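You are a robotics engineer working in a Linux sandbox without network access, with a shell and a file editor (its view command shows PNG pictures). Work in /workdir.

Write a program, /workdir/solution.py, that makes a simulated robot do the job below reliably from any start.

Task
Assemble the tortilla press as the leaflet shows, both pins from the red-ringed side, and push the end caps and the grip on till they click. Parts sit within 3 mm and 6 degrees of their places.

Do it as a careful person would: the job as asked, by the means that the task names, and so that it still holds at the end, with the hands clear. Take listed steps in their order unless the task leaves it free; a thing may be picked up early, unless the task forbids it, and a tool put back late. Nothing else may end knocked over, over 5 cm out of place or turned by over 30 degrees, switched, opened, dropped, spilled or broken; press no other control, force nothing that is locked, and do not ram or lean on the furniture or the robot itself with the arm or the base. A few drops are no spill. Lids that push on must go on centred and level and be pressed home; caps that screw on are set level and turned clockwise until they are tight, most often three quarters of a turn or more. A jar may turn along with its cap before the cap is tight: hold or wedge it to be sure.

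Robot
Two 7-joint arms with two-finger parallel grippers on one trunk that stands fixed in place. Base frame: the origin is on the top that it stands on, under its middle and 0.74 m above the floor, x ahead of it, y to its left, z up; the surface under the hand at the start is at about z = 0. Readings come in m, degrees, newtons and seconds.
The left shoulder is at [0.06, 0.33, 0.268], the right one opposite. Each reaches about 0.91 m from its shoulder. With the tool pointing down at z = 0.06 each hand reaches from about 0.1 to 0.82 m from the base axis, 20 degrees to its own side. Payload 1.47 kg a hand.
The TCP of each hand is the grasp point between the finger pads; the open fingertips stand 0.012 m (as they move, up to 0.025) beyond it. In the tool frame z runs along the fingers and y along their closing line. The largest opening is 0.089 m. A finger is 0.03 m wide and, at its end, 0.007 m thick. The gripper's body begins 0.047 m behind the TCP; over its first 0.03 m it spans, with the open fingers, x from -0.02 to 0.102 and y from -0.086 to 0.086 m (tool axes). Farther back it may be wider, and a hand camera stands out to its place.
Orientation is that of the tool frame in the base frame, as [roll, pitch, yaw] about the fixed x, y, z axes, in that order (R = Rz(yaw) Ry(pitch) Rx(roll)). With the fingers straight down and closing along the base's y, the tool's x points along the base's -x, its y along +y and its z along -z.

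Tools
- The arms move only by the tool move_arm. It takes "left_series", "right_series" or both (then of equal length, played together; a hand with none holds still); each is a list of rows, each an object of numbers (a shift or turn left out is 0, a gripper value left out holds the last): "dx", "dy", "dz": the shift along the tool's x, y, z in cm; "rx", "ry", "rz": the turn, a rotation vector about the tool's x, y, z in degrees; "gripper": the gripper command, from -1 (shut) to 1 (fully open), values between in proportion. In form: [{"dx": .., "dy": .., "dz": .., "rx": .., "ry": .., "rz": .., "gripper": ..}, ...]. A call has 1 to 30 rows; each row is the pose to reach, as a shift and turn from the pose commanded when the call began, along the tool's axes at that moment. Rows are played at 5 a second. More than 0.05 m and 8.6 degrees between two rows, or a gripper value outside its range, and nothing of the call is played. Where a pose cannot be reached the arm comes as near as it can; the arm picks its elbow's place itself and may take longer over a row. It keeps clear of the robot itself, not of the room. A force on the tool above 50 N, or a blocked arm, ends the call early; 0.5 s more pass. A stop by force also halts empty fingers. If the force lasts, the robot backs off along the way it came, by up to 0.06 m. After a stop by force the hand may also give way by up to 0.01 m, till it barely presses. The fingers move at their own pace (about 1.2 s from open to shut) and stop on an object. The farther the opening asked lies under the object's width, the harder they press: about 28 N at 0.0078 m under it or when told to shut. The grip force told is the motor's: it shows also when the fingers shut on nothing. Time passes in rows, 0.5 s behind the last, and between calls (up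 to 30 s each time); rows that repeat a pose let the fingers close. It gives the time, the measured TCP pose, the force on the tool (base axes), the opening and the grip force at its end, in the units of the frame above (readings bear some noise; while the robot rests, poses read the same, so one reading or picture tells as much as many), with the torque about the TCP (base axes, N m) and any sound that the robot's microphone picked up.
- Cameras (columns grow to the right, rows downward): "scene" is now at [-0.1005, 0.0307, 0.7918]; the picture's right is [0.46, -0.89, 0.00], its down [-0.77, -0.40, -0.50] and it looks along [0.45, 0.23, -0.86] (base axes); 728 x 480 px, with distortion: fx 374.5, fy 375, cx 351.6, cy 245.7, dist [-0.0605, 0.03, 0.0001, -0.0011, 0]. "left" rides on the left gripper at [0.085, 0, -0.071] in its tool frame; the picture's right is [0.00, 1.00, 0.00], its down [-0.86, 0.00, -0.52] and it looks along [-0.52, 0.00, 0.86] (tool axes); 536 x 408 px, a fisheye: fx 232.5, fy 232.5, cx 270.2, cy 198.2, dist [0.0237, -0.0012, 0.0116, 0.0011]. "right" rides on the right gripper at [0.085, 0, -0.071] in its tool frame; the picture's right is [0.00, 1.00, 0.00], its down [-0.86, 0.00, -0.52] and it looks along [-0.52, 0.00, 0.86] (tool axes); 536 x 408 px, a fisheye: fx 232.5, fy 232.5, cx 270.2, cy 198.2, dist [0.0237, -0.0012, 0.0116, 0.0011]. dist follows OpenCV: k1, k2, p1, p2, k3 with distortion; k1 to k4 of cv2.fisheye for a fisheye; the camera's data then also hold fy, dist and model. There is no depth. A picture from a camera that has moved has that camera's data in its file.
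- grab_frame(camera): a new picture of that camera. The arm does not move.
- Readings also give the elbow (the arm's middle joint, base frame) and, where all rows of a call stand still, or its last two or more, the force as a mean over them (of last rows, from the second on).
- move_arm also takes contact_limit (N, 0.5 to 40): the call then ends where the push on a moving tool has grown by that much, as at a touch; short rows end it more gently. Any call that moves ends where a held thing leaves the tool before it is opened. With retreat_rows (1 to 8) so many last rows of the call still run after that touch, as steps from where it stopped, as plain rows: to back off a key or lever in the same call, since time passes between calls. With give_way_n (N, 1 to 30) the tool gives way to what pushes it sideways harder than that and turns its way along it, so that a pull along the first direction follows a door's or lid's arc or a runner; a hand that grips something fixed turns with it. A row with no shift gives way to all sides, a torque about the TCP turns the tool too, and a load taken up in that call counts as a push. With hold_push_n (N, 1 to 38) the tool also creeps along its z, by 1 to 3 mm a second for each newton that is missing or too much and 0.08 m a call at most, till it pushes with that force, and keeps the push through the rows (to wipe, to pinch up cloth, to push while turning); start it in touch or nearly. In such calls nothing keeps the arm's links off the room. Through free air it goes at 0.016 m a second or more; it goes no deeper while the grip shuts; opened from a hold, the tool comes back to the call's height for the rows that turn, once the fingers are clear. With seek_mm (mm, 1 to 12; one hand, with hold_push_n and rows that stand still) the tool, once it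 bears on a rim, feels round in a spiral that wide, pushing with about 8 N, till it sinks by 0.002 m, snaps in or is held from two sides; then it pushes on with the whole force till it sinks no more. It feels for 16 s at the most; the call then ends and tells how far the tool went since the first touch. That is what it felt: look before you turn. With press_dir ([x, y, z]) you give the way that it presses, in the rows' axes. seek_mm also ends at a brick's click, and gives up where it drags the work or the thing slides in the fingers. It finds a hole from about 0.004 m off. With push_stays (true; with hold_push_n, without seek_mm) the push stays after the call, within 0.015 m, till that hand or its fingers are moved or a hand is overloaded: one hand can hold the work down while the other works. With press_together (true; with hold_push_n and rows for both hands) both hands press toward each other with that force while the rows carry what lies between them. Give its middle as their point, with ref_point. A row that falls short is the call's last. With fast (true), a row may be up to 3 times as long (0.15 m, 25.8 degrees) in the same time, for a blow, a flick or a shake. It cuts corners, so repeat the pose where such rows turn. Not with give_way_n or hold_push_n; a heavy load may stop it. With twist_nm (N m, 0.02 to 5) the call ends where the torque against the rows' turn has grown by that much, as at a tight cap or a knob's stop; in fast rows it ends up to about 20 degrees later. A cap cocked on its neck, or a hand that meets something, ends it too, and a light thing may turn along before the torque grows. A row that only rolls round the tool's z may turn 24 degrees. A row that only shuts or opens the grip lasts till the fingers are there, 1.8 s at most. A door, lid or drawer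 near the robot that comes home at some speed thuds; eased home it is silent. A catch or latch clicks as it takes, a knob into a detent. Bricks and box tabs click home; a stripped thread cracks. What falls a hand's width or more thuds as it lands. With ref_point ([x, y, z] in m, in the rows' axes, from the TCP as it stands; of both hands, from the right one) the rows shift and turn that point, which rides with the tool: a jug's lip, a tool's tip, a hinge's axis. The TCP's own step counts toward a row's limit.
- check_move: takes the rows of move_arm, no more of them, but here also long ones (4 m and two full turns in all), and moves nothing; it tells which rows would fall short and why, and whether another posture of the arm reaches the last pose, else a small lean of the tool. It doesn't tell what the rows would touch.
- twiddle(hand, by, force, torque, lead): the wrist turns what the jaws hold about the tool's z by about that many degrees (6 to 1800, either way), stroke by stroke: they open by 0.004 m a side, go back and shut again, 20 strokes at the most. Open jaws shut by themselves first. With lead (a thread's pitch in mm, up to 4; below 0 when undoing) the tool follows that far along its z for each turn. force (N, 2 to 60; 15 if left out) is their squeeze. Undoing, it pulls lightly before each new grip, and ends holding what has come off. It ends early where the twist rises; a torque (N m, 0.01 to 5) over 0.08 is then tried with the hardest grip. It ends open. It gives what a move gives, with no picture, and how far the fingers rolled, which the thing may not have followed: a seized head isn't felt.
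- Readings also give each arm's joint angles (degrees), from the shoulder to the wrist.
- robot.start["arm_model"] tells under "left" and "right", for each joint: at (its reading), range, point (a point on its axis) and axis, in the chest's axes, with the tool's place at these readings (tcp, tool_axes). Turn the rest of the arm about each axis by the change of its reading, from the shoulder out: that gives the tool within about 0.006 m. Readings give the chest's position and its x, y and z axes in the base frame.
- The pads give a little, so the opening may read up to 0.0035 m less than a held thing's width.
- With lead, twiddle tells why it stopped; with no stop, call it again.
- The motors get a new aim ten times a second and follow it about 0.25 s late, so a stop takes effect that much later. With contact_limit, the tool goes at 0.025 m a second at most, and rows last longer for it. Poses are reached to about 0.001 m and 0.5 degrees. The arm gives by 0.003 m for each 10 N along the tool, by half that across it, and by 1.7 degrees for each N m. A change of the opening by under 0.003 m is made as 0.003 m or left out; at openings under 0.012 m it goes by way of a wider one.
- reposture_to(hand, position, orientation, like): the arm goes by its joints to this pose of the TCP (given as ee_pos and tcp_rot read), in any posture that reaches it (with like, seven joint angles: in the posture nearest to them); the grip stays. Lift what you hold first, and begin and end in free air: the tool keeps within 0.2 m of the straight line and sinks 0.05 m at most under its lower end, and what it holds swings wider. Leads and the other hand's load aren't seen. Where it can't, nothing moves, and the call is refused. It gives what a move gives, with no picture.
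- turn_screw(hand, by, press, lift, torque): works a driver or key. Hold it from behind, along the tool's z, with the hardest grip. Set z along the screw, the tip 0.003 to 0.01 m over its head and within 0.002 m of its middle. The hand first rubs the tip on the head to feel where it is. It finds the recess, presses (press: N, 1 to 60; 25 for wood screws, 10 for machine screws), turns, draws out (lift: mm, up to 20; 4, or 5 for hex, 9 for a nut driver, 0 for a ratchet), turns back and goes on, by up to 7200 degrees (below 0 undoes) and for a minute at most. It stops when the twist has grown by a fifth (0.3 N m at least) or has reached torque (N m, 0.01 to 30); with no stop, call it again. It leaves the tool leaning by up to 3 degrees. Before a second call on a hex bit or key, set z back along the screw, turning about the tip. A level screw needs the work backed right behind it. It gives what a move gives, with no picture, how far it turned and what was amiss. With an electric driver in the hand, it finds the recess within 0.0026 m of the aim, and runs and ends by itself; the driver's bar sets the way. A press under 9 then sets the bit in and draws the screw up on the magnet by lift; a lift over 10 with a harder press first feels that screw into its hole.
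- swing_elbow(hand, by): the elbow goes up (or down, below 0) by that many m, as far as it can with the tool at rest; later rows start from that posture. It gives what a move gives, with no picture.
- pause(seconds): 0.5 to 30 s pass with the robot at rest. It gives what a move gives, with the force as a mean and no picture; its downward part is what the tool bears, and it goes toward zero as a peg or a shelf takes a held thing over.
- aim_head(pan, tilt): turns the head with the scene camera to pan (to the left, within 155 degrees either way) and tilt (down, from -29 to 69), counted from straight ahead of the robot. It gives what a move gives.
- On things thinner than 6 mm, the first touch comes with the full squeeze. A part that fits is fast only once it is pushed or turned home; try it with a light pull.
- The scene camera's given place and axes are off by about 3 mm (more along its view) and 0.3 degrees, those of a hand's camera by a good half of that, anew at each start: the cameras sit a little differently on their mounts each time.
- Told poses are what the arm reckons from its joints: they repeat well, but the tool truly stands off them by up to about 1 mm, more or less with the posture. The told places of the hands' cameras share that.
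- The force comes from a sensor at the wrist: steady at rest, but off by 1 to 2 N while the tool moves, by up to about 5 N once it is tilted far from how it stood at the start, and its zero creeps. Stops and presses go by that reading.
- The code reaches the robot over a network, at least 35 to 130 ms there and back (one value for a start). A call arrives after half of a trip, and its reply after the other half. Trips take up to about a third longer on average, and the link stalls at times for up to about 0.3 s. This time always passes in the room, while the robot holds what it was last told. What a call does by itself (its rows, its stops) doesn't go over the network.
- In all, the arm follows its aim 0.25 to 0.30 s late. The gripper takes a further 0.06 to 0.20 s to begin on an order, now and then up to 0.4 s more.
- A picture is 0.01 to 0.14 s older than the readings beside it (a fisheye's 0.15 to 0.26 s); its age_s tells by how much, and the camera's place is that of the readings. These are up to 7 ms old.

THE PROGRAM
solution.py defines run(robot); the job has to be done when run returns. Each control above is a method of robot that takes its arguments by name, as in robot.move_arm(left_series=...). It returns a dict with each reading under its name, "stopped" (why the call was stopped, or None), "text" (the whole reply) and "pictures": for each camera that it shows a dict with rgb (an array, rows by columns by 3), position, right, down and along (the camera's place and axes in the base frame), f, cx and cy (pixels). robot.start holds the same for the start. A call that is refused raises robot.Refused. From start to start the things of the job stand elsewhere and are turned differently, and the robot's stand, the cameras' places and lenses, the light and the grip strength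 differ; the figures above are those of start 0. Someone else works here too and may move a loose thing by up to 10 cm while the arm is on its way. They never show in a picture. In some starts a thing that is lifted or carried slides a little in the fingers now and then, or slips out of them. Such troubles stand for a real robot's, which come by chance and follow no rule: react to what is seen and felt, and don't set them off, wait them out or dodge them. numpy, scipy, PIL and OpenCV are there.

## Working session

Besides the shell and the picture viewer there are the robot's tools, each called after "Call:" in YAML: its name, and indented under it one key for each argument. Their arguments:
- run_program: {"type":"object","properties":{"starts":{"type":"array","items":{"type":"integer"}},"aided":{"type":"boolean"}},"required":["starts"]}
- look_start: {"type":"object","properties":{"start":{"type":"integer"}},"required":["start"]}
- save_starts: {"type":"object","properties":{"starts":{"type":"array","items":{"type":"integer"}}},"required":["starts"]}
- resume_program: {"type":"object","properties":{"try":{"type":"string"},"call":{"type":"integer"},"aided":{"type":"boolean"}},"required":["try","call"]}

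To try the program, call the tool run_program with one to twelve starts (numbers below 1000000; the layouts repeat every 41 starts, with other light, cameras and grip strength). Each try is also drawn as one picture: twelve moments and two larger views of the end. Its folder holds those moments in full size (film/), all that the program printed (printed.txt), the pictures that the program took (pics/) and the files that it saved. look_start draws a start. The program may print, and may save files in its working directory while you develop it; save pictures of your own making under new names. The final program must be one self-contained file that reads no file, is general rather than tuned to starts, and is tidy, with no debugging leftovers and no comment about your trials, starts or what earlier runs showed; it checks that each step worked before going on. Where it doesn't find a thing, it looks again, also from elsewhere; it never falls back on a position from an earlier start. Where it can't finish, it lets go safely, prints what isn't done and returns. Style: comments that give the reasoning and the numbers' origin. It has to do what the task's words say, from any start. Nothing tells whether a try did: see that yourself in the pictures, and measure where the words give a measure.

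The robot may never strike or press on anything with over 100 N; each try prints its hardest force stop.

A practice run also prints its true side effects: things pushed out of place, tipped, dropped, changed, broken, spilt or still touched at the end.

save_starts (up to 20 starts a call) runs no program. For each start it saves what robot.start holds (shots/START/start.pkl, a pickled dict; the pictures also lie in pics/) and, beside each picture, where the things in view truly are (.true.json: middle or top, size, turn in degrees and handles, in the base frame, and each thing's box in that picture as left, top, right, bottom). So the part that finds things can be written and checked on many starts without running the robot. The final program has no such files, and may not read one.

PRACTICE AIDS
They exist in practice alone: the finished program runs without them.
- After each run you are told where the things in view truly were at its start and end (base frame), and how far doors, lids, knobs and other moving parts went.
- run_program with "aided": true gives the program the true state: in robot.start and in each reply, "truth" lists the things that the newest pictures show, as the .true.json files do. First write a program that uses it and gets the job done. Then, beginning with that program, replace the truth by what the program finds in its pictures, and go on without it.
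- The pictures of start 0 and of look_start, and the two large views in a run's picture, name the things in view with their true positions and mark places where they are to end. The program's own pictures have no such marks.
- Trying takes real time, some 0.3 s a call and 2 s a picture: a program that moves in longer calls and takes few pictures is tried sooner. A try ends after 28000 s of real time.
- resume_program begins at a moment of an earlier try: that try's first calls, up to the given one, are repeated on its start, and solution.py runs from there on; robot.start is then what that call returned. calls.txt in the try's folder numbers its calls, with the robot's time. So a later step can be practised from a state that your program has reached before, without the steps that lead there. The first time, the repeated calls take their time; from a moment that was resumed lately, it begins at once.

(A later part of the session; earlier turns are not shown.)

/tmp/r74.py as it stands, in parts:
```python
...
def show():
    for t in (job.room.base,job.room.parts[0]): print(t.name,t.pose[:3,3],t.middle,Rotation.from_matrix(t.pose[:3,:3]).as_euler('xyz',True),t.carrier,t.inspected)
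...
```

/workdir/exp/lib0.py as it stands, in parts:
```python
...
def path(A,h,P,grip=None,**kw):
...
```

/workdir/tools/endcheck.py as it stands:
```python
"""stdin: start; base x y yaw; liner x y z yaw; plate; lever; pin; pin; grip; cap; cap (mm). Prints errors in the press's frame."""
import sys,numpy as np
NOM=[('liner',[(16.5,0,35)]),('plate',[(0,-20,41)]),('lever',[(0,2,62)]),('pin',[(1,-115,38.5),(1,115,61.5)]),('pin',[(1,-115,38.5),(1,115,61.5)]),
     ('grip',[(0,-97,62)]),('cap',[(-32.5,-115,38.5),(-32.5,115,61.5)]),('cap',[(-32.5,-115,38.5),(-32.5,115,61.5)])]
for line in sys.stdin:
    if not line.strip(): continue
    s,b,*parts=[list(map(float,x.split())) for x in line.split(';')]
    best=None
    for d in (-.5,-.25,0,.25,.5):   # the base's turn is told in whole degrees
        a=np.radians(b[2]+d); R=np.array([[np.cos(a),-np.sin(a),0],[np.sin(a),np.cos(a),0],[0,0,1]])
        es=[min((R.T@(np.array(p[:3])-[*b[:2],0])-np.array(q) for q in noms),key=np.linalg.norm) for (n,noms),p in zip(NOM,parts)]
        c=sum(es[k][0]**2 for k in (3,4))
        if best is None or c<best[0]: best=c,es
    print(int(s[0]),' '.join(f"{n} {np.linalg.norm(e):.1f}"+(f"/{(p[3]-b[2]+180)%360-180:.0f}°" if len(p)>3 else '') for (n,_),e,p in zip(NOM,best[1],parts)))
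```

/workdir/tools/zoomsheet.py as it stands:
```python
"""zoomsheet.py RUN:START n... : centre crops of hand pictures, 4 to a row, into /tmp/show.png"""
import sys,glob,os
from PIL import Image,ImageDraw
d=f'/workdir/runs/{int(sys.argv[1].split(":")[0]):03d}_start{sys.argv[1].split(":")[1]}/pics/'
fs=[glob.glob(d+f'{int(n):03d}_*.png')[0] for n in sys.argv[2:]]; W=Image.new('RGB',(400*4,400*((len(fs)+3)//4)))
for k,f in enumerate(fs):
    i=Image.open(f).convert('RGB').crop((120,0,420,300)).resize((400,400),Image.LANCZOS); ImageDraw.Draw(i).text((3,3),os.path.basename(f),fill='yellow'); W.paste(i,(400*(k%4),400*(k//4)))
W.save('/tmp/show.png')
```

```bash
cd /workdir && export OMP_NUM_THREADS=1 OPENBLAS_NUM_THREADS=1 && python3 tools/endcheck.py <<'EOF'
436; 314 203 -59; 322 190 35 -58; 296 193 41 -58; 314 203 62 -59; 217 141 39; 413 262 62; 230 152 62 -59; 395 290 62; 199 170 39
437; 370 122 -133; 359 111 35 -133; 355 136 41 -133; 371 120 62 -133; 453 42 62; 285 200 38; 299 188 62 -133; 309 224 38; 476 66 62
438; 360 -147 -39; 372 -157 35 -39; 348 -163 41 -39; 361 -146 62 -39; 434 -59 61; 289 -237 38; 299 -223 62 -39; 408 -38 61; 262 -216 38
439; 397 -156 -92; 397 -172 35 -92; 377 -156 41 -92; 398 -157 62 -92; 512 -161 61; 282 -154 38; 300 -153 62 -92; 283 -121 38; 513 -128 61
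440; 372 -203 -44; 384 -214 35 -44; 359 -218 41 -44; 374 -203 62 -44; 454 -122 61; 293 -287 38; 305 -274 62 -44; 430 -99 61; 269 -263 38
441; 343 -79 -80; 346 -96 35 -79; 323 -83 41 -80; 344 -78 62 -80; 230 -100 38; 457 -60 61; 247 -95 62 -80; 224 -67 38; 451 -27 61
442; 387 -158 -94; 386 -174 35 -93; 366 -157 41 -94; 389 -158 62 -94; 502 -167 62; 272 -152 39; 290 -152 62 -94; 274 -118 39; 504 -133 62
443; 332 140 -83; 333 124 35 -83; 312 137 41 -83; 333 140 62 -83; 446 153 62; 218 124 38; 234 128 62 -83; 214 157 38
444; 415 -75 -85; 416 -91 35 -85; 395 -77 41 -85; 416 -75 62 -85; 530 -65 61; 301 -87 38; 318 -84 62 -85; 527 -32 61; 298 -53 38
445; 440 -269 -93; 440 -285 35 -93; 420 -268 41 -92; 442 -269 62 -93; 325 -265 39; 555 -276 62; 343 -264 62 -93; 557 -243 62; 326 -232 39
446; 377 -274 -90; 376 -290 35 -90; 357 -274 41 -90; 378 -275 62 -90; 262 -275 38; 492 -276 62; 279 -275 62 -90; 492 -242 62; 262 -242 38
447; 404 -162 -87; 404 -178 35 -86; 384 -163 41 -87; 406 -161 62 -87; 519 -156 62; 289 -169 38; 307 -167 62 -87; 518 -123 62; 287 -136 38
EOF
python3 - <<'EOF'
import glob,os
from PIL import Image,ImageDraw
W=Image.new('RGB',(402*4,306*6))
for j,s in enumerate(range(436,448)):
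    fs=sorted(glob.glob(f'/workdir/runs/053_start{s}/pics/*.png'))
    for k,f in enumerate(fs[-2:]):
        i=Image.open(f).convert('RGB').resize((402,306),Image.LANCZOS); ImageDraw.Draw(i).text((3,3),f'{s} '+os.path.basename(f),fill='yellow'); n=2*j+k; W.paste(i,(402*(n%4),306*(n//4)))
W.save('/tmp/show.png')
EOF
for s in 436 437 442 443 445 446; do echo $s $(ls runs/053_start$s/pics | grep png | sed 's/.png//;s/_left/l/;s/_right/r/;s/_scene/s/' | tr '\n' ' '); done
```

```text
436 liner 1.2/1° plate 1.0/1° lever 2.0/0° pin 1.3 pin 0.7 grip 1.3/0° cap 0.9 cap 0.8
437 liner 1.1/0° plate 0.5/0° lever 0.8/0° pin 0.7 pin 0.7 grip 0.6/0° cap 0.8 cap 1.0
438 liner 0.9/0° plate 0.8/0° lever 0.6/0° pin 0.8 pin 1.1 grip 1.0/0° cap 0.9 cap 0.7
439 liner 0.7/0° plate 0.6/0° lever 1.4/0° pin 0.7 pin 0.7 grip 0.1/0° cap 1.1 cap 1.1
440 liner 0.5/0° plate 1.2/0° lever 1.6/0° pin 1.3 pin 1.2 grip 1.7/0° cap 1.6 cap 0.8
441 liner 0.8/1° plate 0.6/0° lever 1.2/0° pin 0.5 pin 0.8 grip 1.0/0° cap 0.5 cap 0.6
442 liner 0.5/1° plate 1.1/0° lever 0.1/0° pin 0.8 pin 0.7 grip 0.4/0° cap 0.6 cap 0.5
443 liner 1.1/0° plate 0.5/0° lever 1.0/0° pin 0.8 pin 0.7 grip 1.8/0° cap 0.9
444 liner 0.7/0° plate 0.1/0° lever 1.0/0° pin 0.7 pin 0.6 grip 0.5/0° cap 0.9 cap 1.0
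445 liner 0.9/0° plate 0.0/1° lever 0.1/0° pin 0.7 pin 0.7 grip 0.4/0° cap 1.2 cap 1.3
446 liner 1.1/0° plate 0.1/0° lever 1.4/0° pin 0.7 pin 0.7 grip 1.7/0° cap 0.5 cap 1.1
447 liner 1.0/1° plate 0.1/0° lever 0.9/0° pin 0.7 pin 0.8 grip 0.5/0° cap 1.1 cap 0.6
436 000l 000r 000s 001l 002r 004s 006s 008s 013l 017r 025l 029l 031l 043l 045r 053l 061l 065l 074l 076l 082l 086l 094l 097l 103l 106l 109l 112l 115r 118r 120r 123r 127r 130r 132r 135r 139r 152r 155r 163r 165r 173r 181l 190l 198r 208r 210r 213r 217r 220r 231l 241l 243l 248l 253l 261l 263l 270l 276l 284l 286l 290l 293l 296l 308l 320l 322l 327r 331l 349l 355l 364l
437 000l 000r 000s 001l 002r 004s 006s 008s 013l 018l 027r 032l 037l 040l 050l 053l 059l 063l 071l 074l 077l 083l 086l 089l 091l 102l 104l 107l 111l 116l 119l 123l 125l 138l 146l 148l 156l 162l 171l 173l 176l 179l 184l 195l 204l 206l 211l 216l 223l 225l 233l 239l 248l 251l 254l 256l 265l 274l 282l 284l 291l 297r 300r 308r 320l 330l 332l 335l 337l 339l 341l 344l 347l 350l 361l 370l 372l 379r 383l 398l 401l
442 000l 000r 000s 001l 002r 004s 006s 008s 012r 018l 023r 028r 032r 042r 045r 051r 056l 066l 068l 075l 078l 081l 084l 088r 090r 094r 097r 101r 104r 108r 116r 118r 127r 131r 140r 143r 146r 148r 154r 162l 170l 172l 180l 185r 189r 192r 203r 205r 208r 211r 215r 221l 229l 231l 239l 244r 247r 251r 260r 263r 266r 269r 272r 281l 292l 294l 299l 303r 313r 315r 323r 328r 337r 340r 343r 346r 349r 359l 368l 370l 374r 379l 399l 405l
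443 000l 000r 000s 001l 002r 004s 006s 008s 012l 016l 019r 027l 031l 033l 044l 047l 053l 058l 077l 079l 085l 093r 101r 103r 109r 111l 116l 118l 123r 125r 129r 131r 134r 137r 139r 141r 147r 159r 169l 177l 179l 185l 187r 197r 199r 207r 212l 219l 230r 243r 245r 248r 251r 254r 266l 275l 277l 282l 288l 295l 297l 305l 309l 317l 320l 323l 326l 329l 341l 351l 353l 359r 363l 380l 386l
445 000l 000r 000s 001l 002r 004s 006s 008s 013r 017l 022r 026r 028r 037r 039r 042r 051r 053r 059r 063r 072r 074r 080r 084r 088r 090r 096r 099r 101r 105r 108r 112r 116r 124r 127r 135r 141r 151r 153r 157r 160r 163r 174r 183r 185r 191r 194r 202r 204r 212r 217r 226r 228r 231r 235r 238r 251l 263l 265l 269r 274l 292r 295r
446 000l 000r 000s 001l 002r 004s 006s 008s 012r 017r 021l 025r 030r 040r 043r 049r 052r 055r 066r 069r 075r 077l 081l 084l 088r 090r 094r 097r 101r 103r 105r 111r 119r 122r 131r 137r 148r 157l 165l 167l 170l 174l 178l 196r 206r 208r 213r 217r 224r 226r 234r 238r 247r 249r 252r 254r 260r 267r 275r 277r 285r 289r 292r 295r 298r 307r 309r 312r 315r 319r 328l 336l 345r 356r 358r 364l 369r 384r 388r
```

View /tmp/show.png

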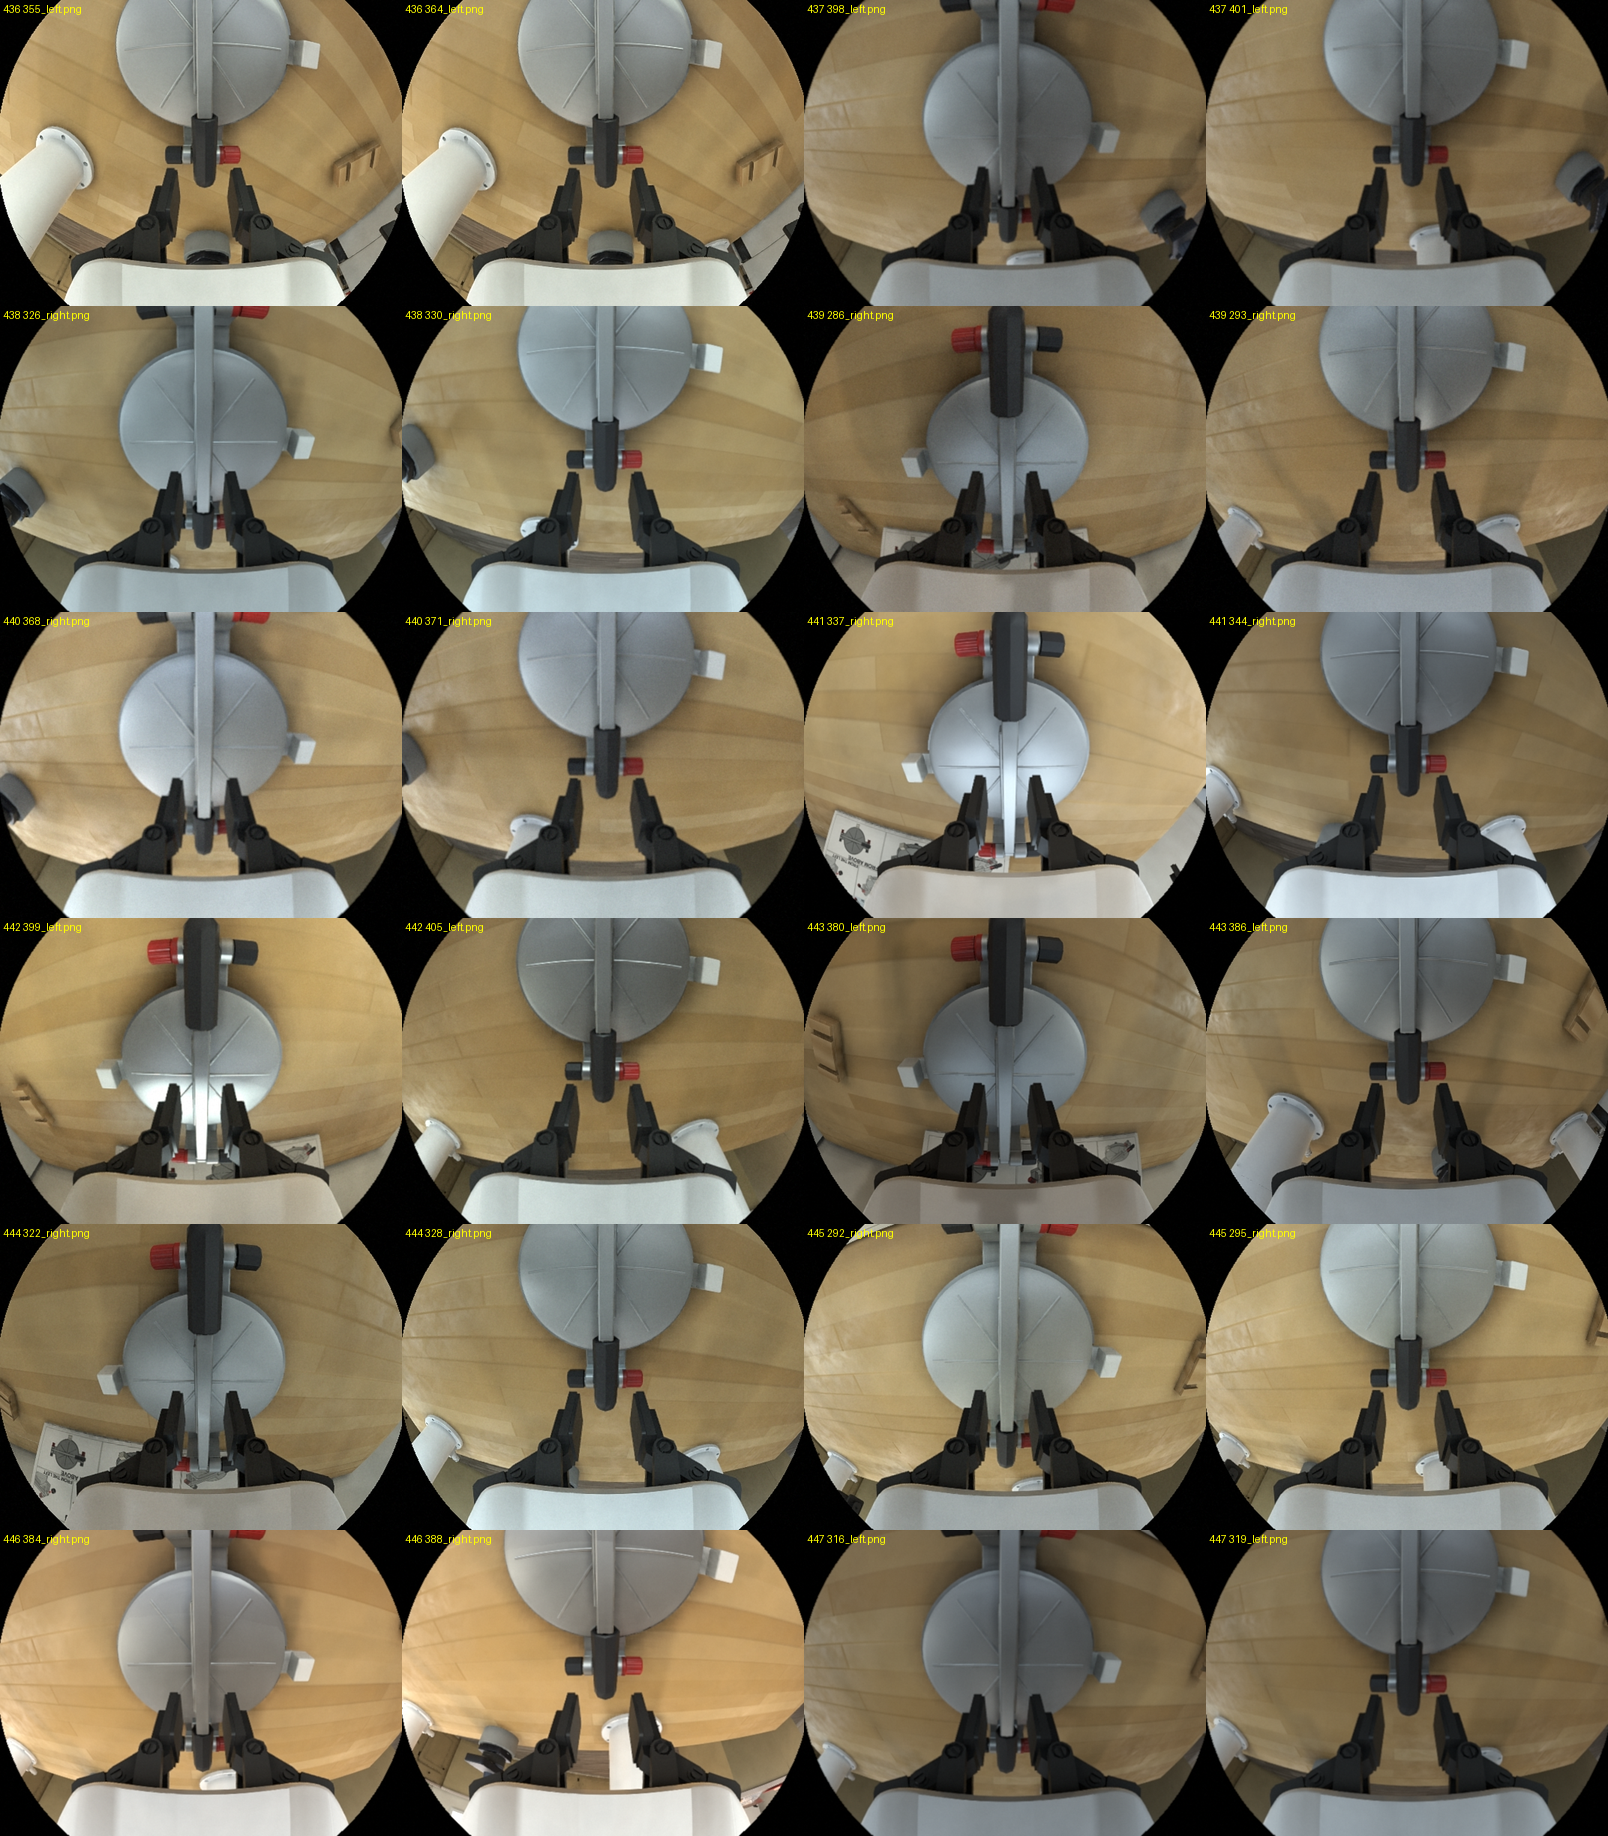

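```bash
cd /workdir && python3 - <<'EOF'
import glob,os
from PIL import Image,ImageDraw
def sheet(items,out):
    W=Image.new('RGB',(402*4,306*((len(items)+3)//4)))
    for n,(s,k) in enumerate(items):
        f=glob.glob(f'/workdir/runs/053_start{s}/pics/{k:03d}_*.png')[0]
        i=Image.open(f).convert('RGB').resize((402,306),Image.LANCZOS); ImageDraw.Draw(i).text((3,3),f'{s} '+os.path.basename(f),fill='yellow'); W.paste(i,(402*(n%4),306*(n//4)))
    W.save(out)
last=lambda s,k:int(os.path.basename(sorted(glob.glob(f'/workdir/runs/053_start{s}/pics/*.png'))[k])[:3])
sheet([(443,359),(443,329),(436,327),(437,379),(442,374),(445,269),(447,last(447,-4)),(447,last(447,-3)),
       (445,22),(445,26),(445,28),(445,37),(437,332),(437,335),(437,344),(437,350),(442,263),(442,266),(442,337),(442,349),(446,249),(446,252),(446,292),(446,312)],'/tmp/show.png')
EOF
```

```text
(no output)
```

View /tmp/show.png

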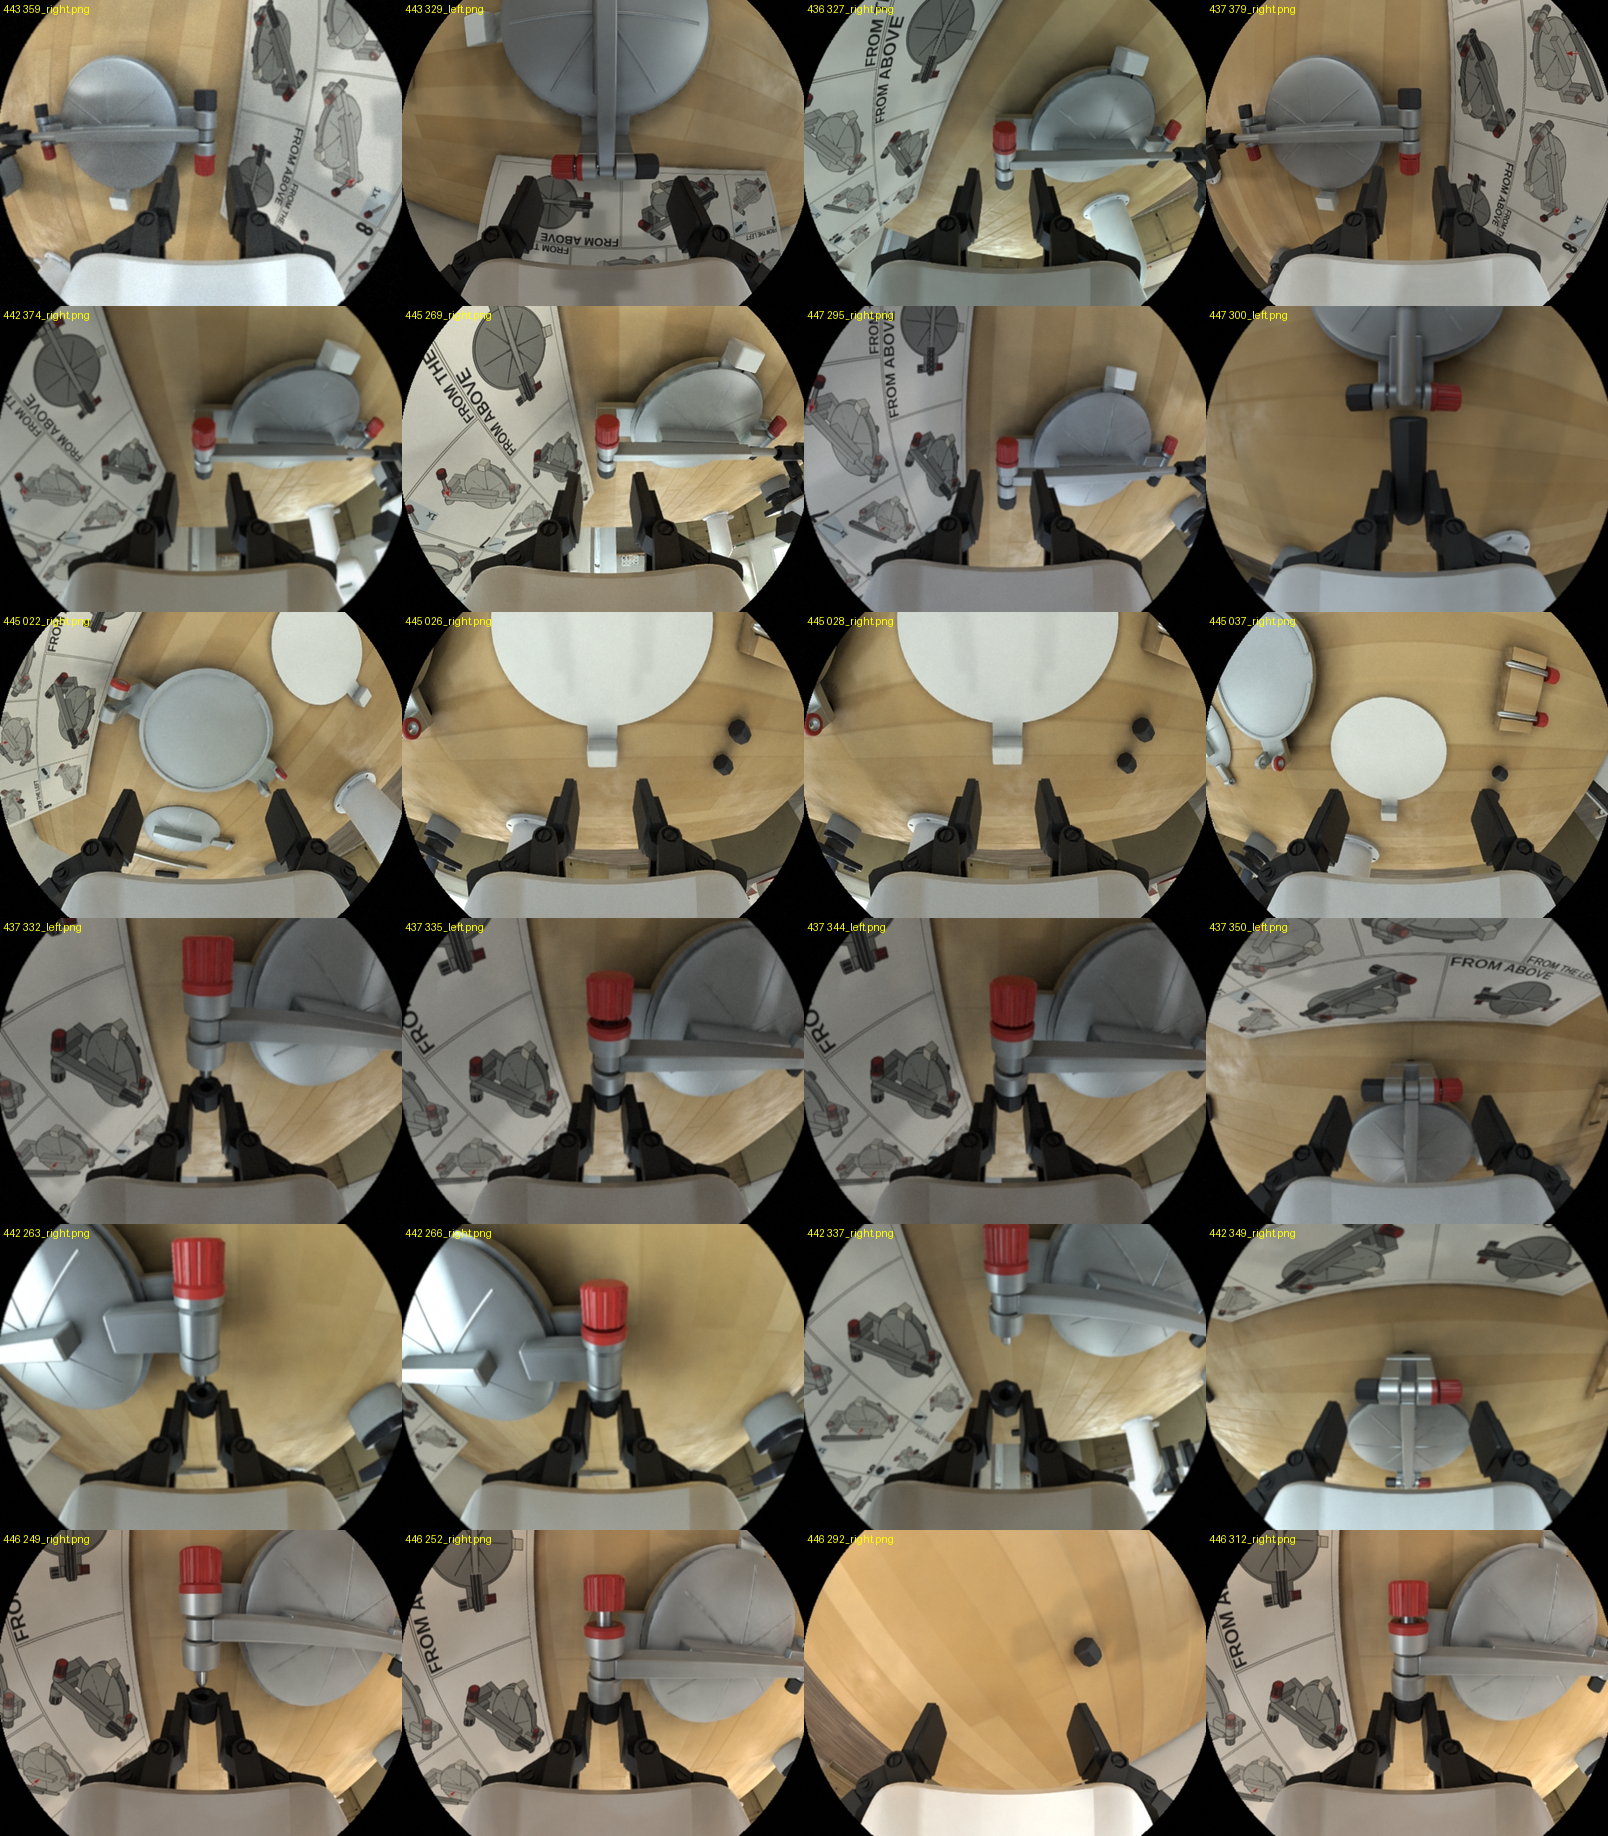

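```bash
cd /workdir && python3 tools/zoomsheet.py 53:446 252 254 260 285 289 298 309 312 315 319 328 364 && cp /tmp/show.png /tmp/a.png && python3 tools/zoomsheet.py 53:442 189 192 203 205 208 211 215 221 229 231 239 244 247 251 260 263 && cp /tmp/show.png /tmp/b.png
```

```text
(no output)
```

View /tmp/a.png

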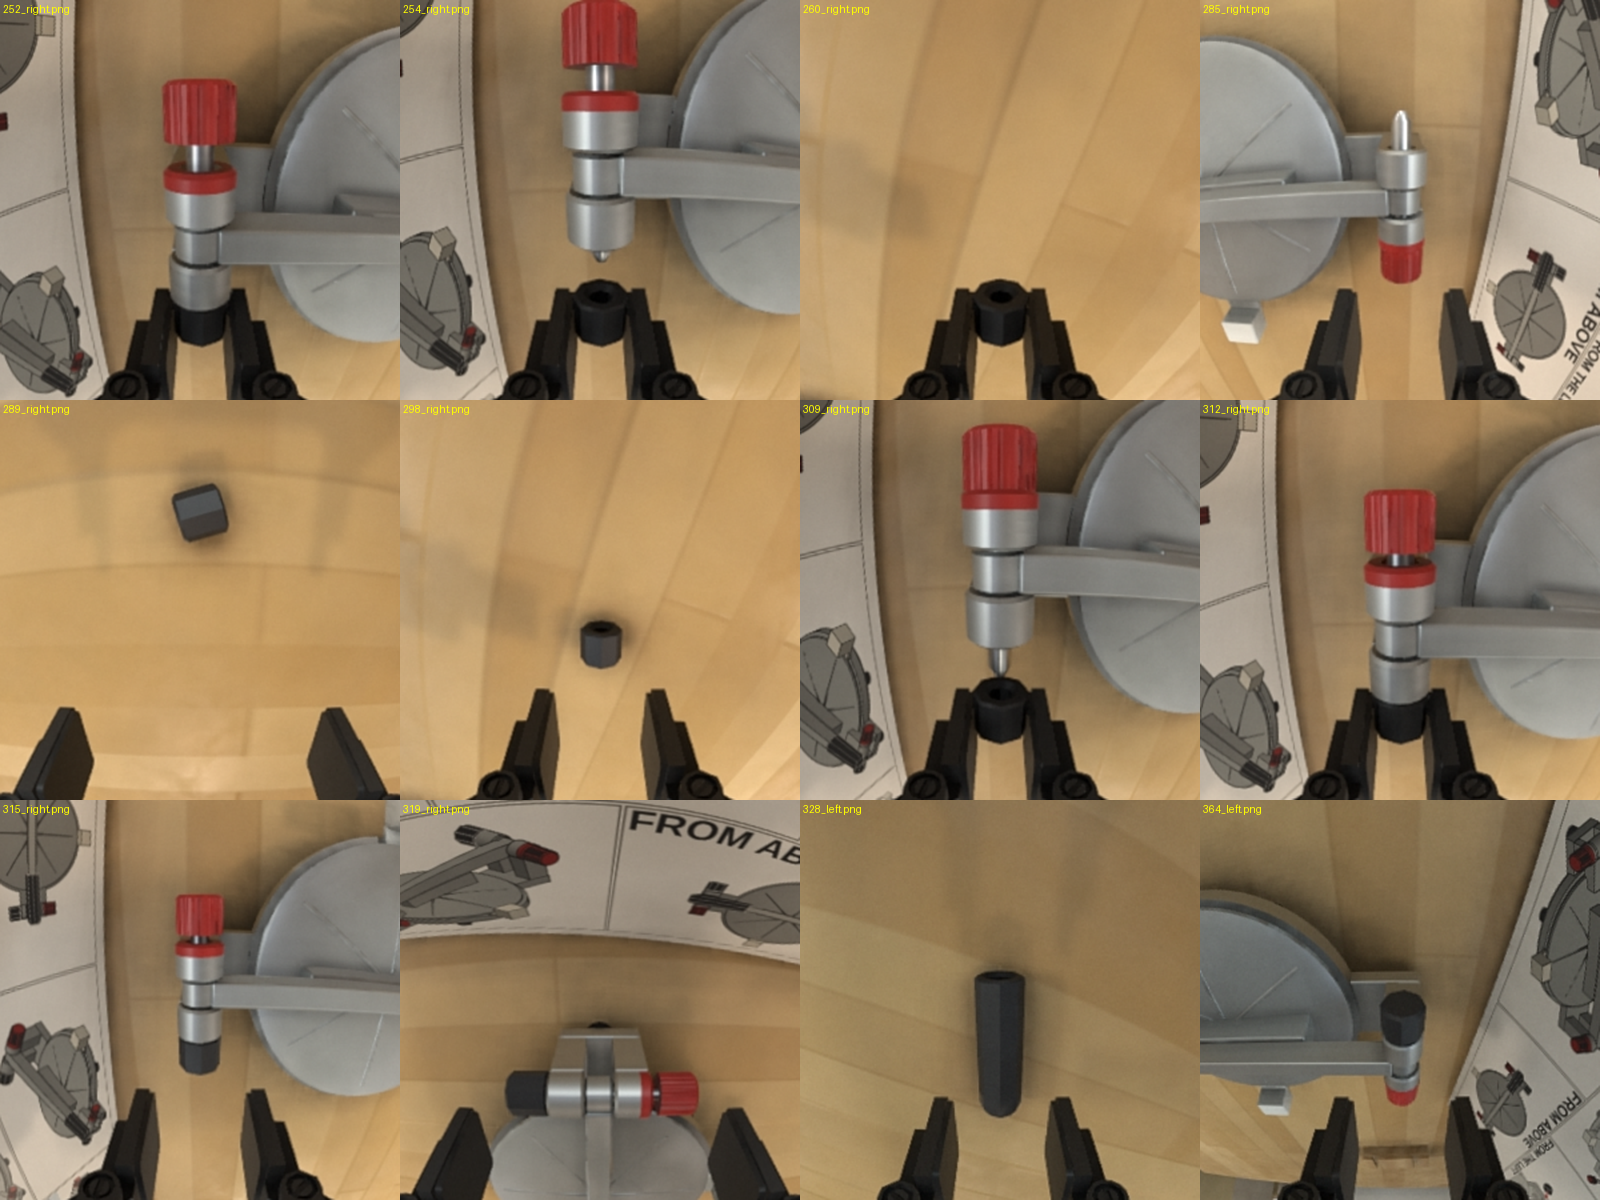

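View /tmp/b.png

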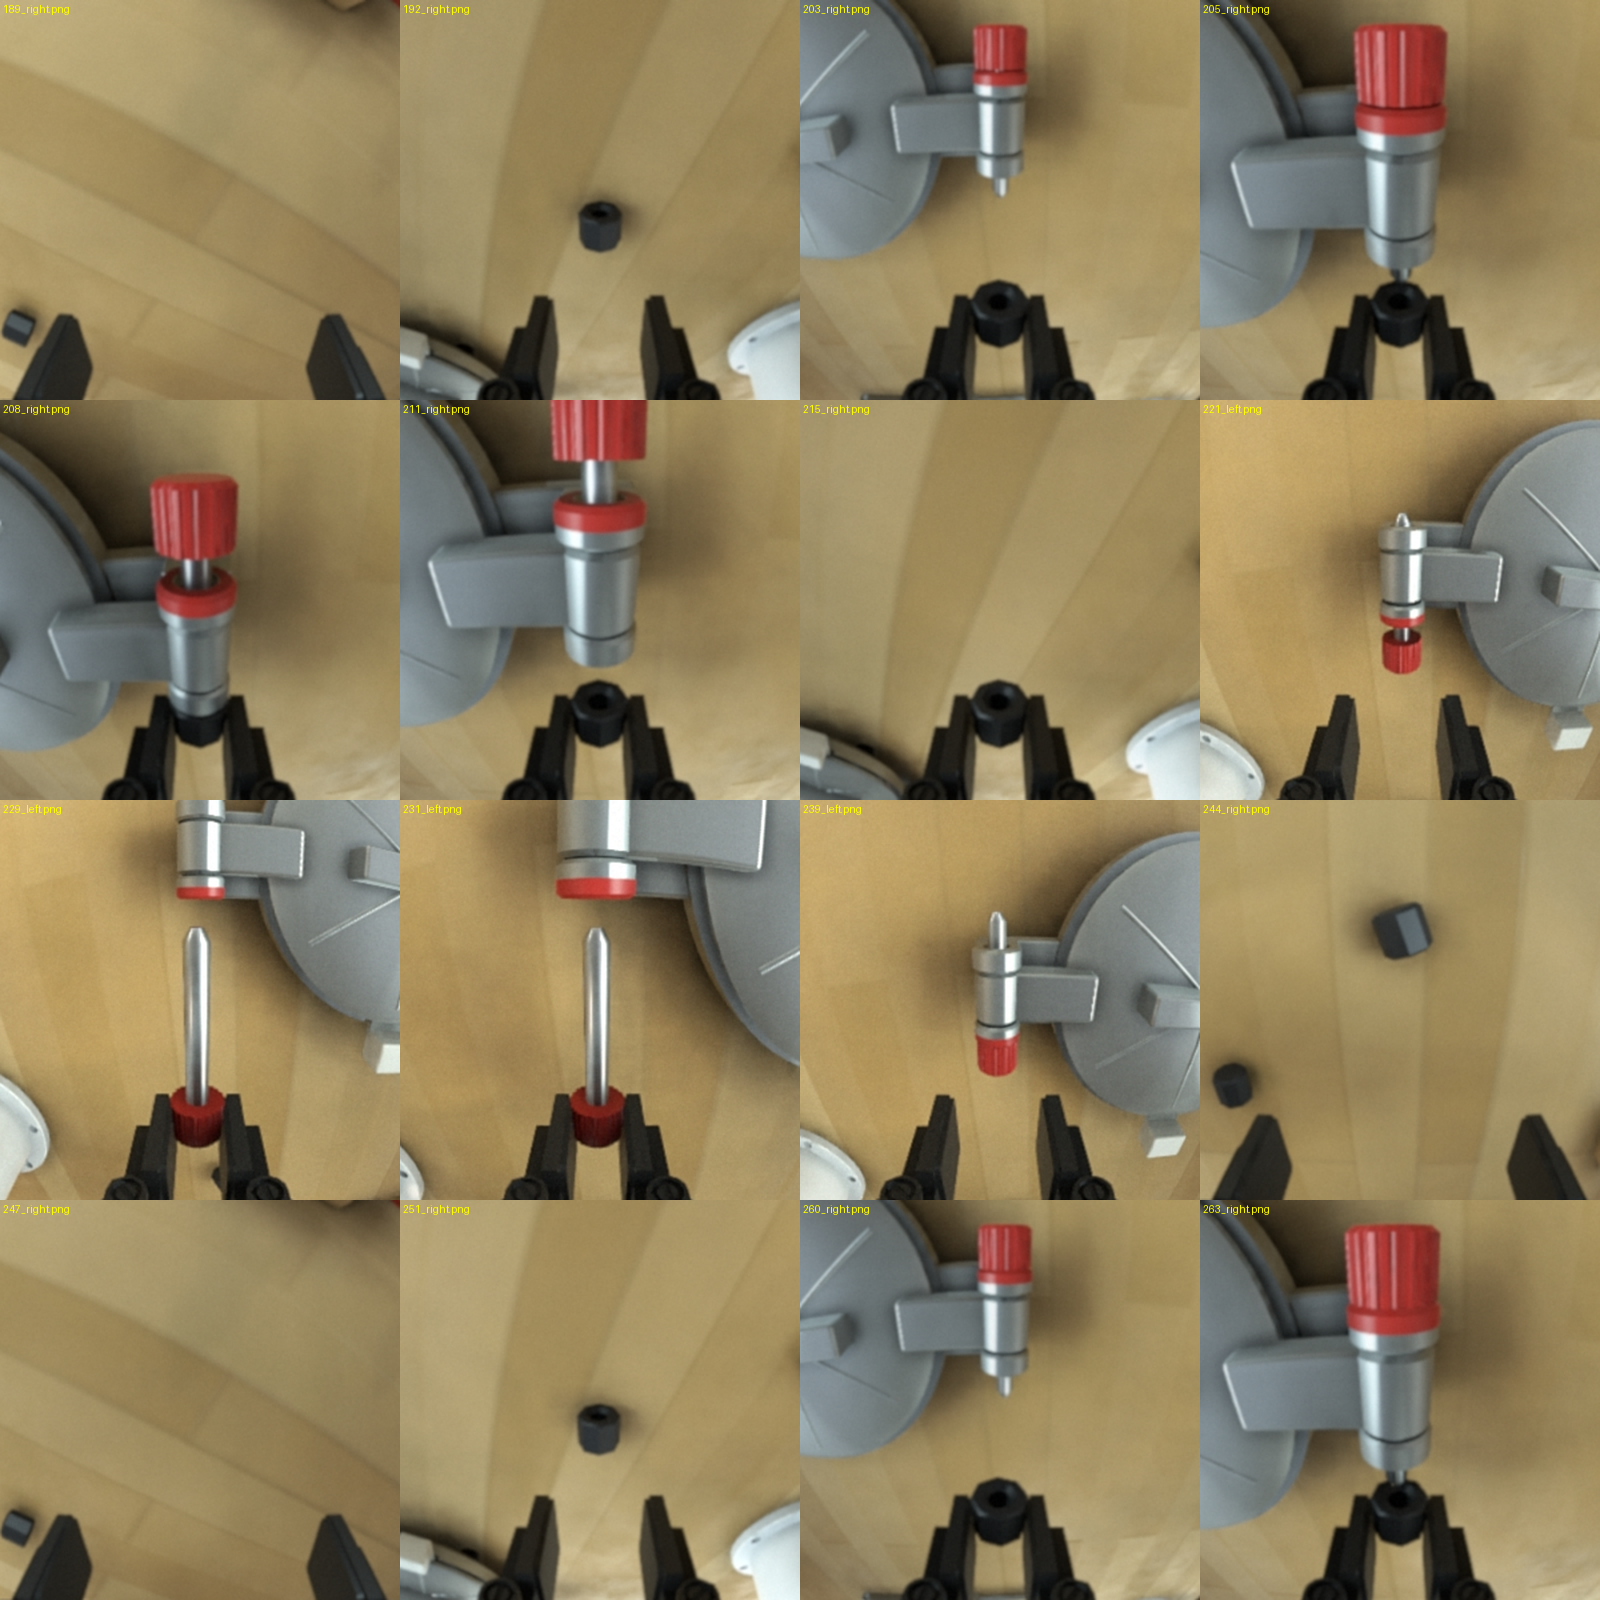

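```bash
cd /workdir && md5sum solution.py exp/final_v5.py runs/053_start447/solution.py && cat runs/053_start*/printed.txt | sort | uniq -c
```

```text
fb9640ef76b033d9c4cb27c6a9d442ac  solution.py
fb9640ef76b033d9c4cb27c6a9d442ac  exp/final_v5.py
fb9640ef76b033d9c4cb27c6a9d442ac  runs/053_start447/solution.py
     12 Done: the press is assembled.
      2 Mishap: the base wasn't where it had been
      1 Mishap: the fingers didn't close on the liner
      1 Mishap: the lever slipped out of the fingers
      1 Mishap: the plate isn't quite in its place
```

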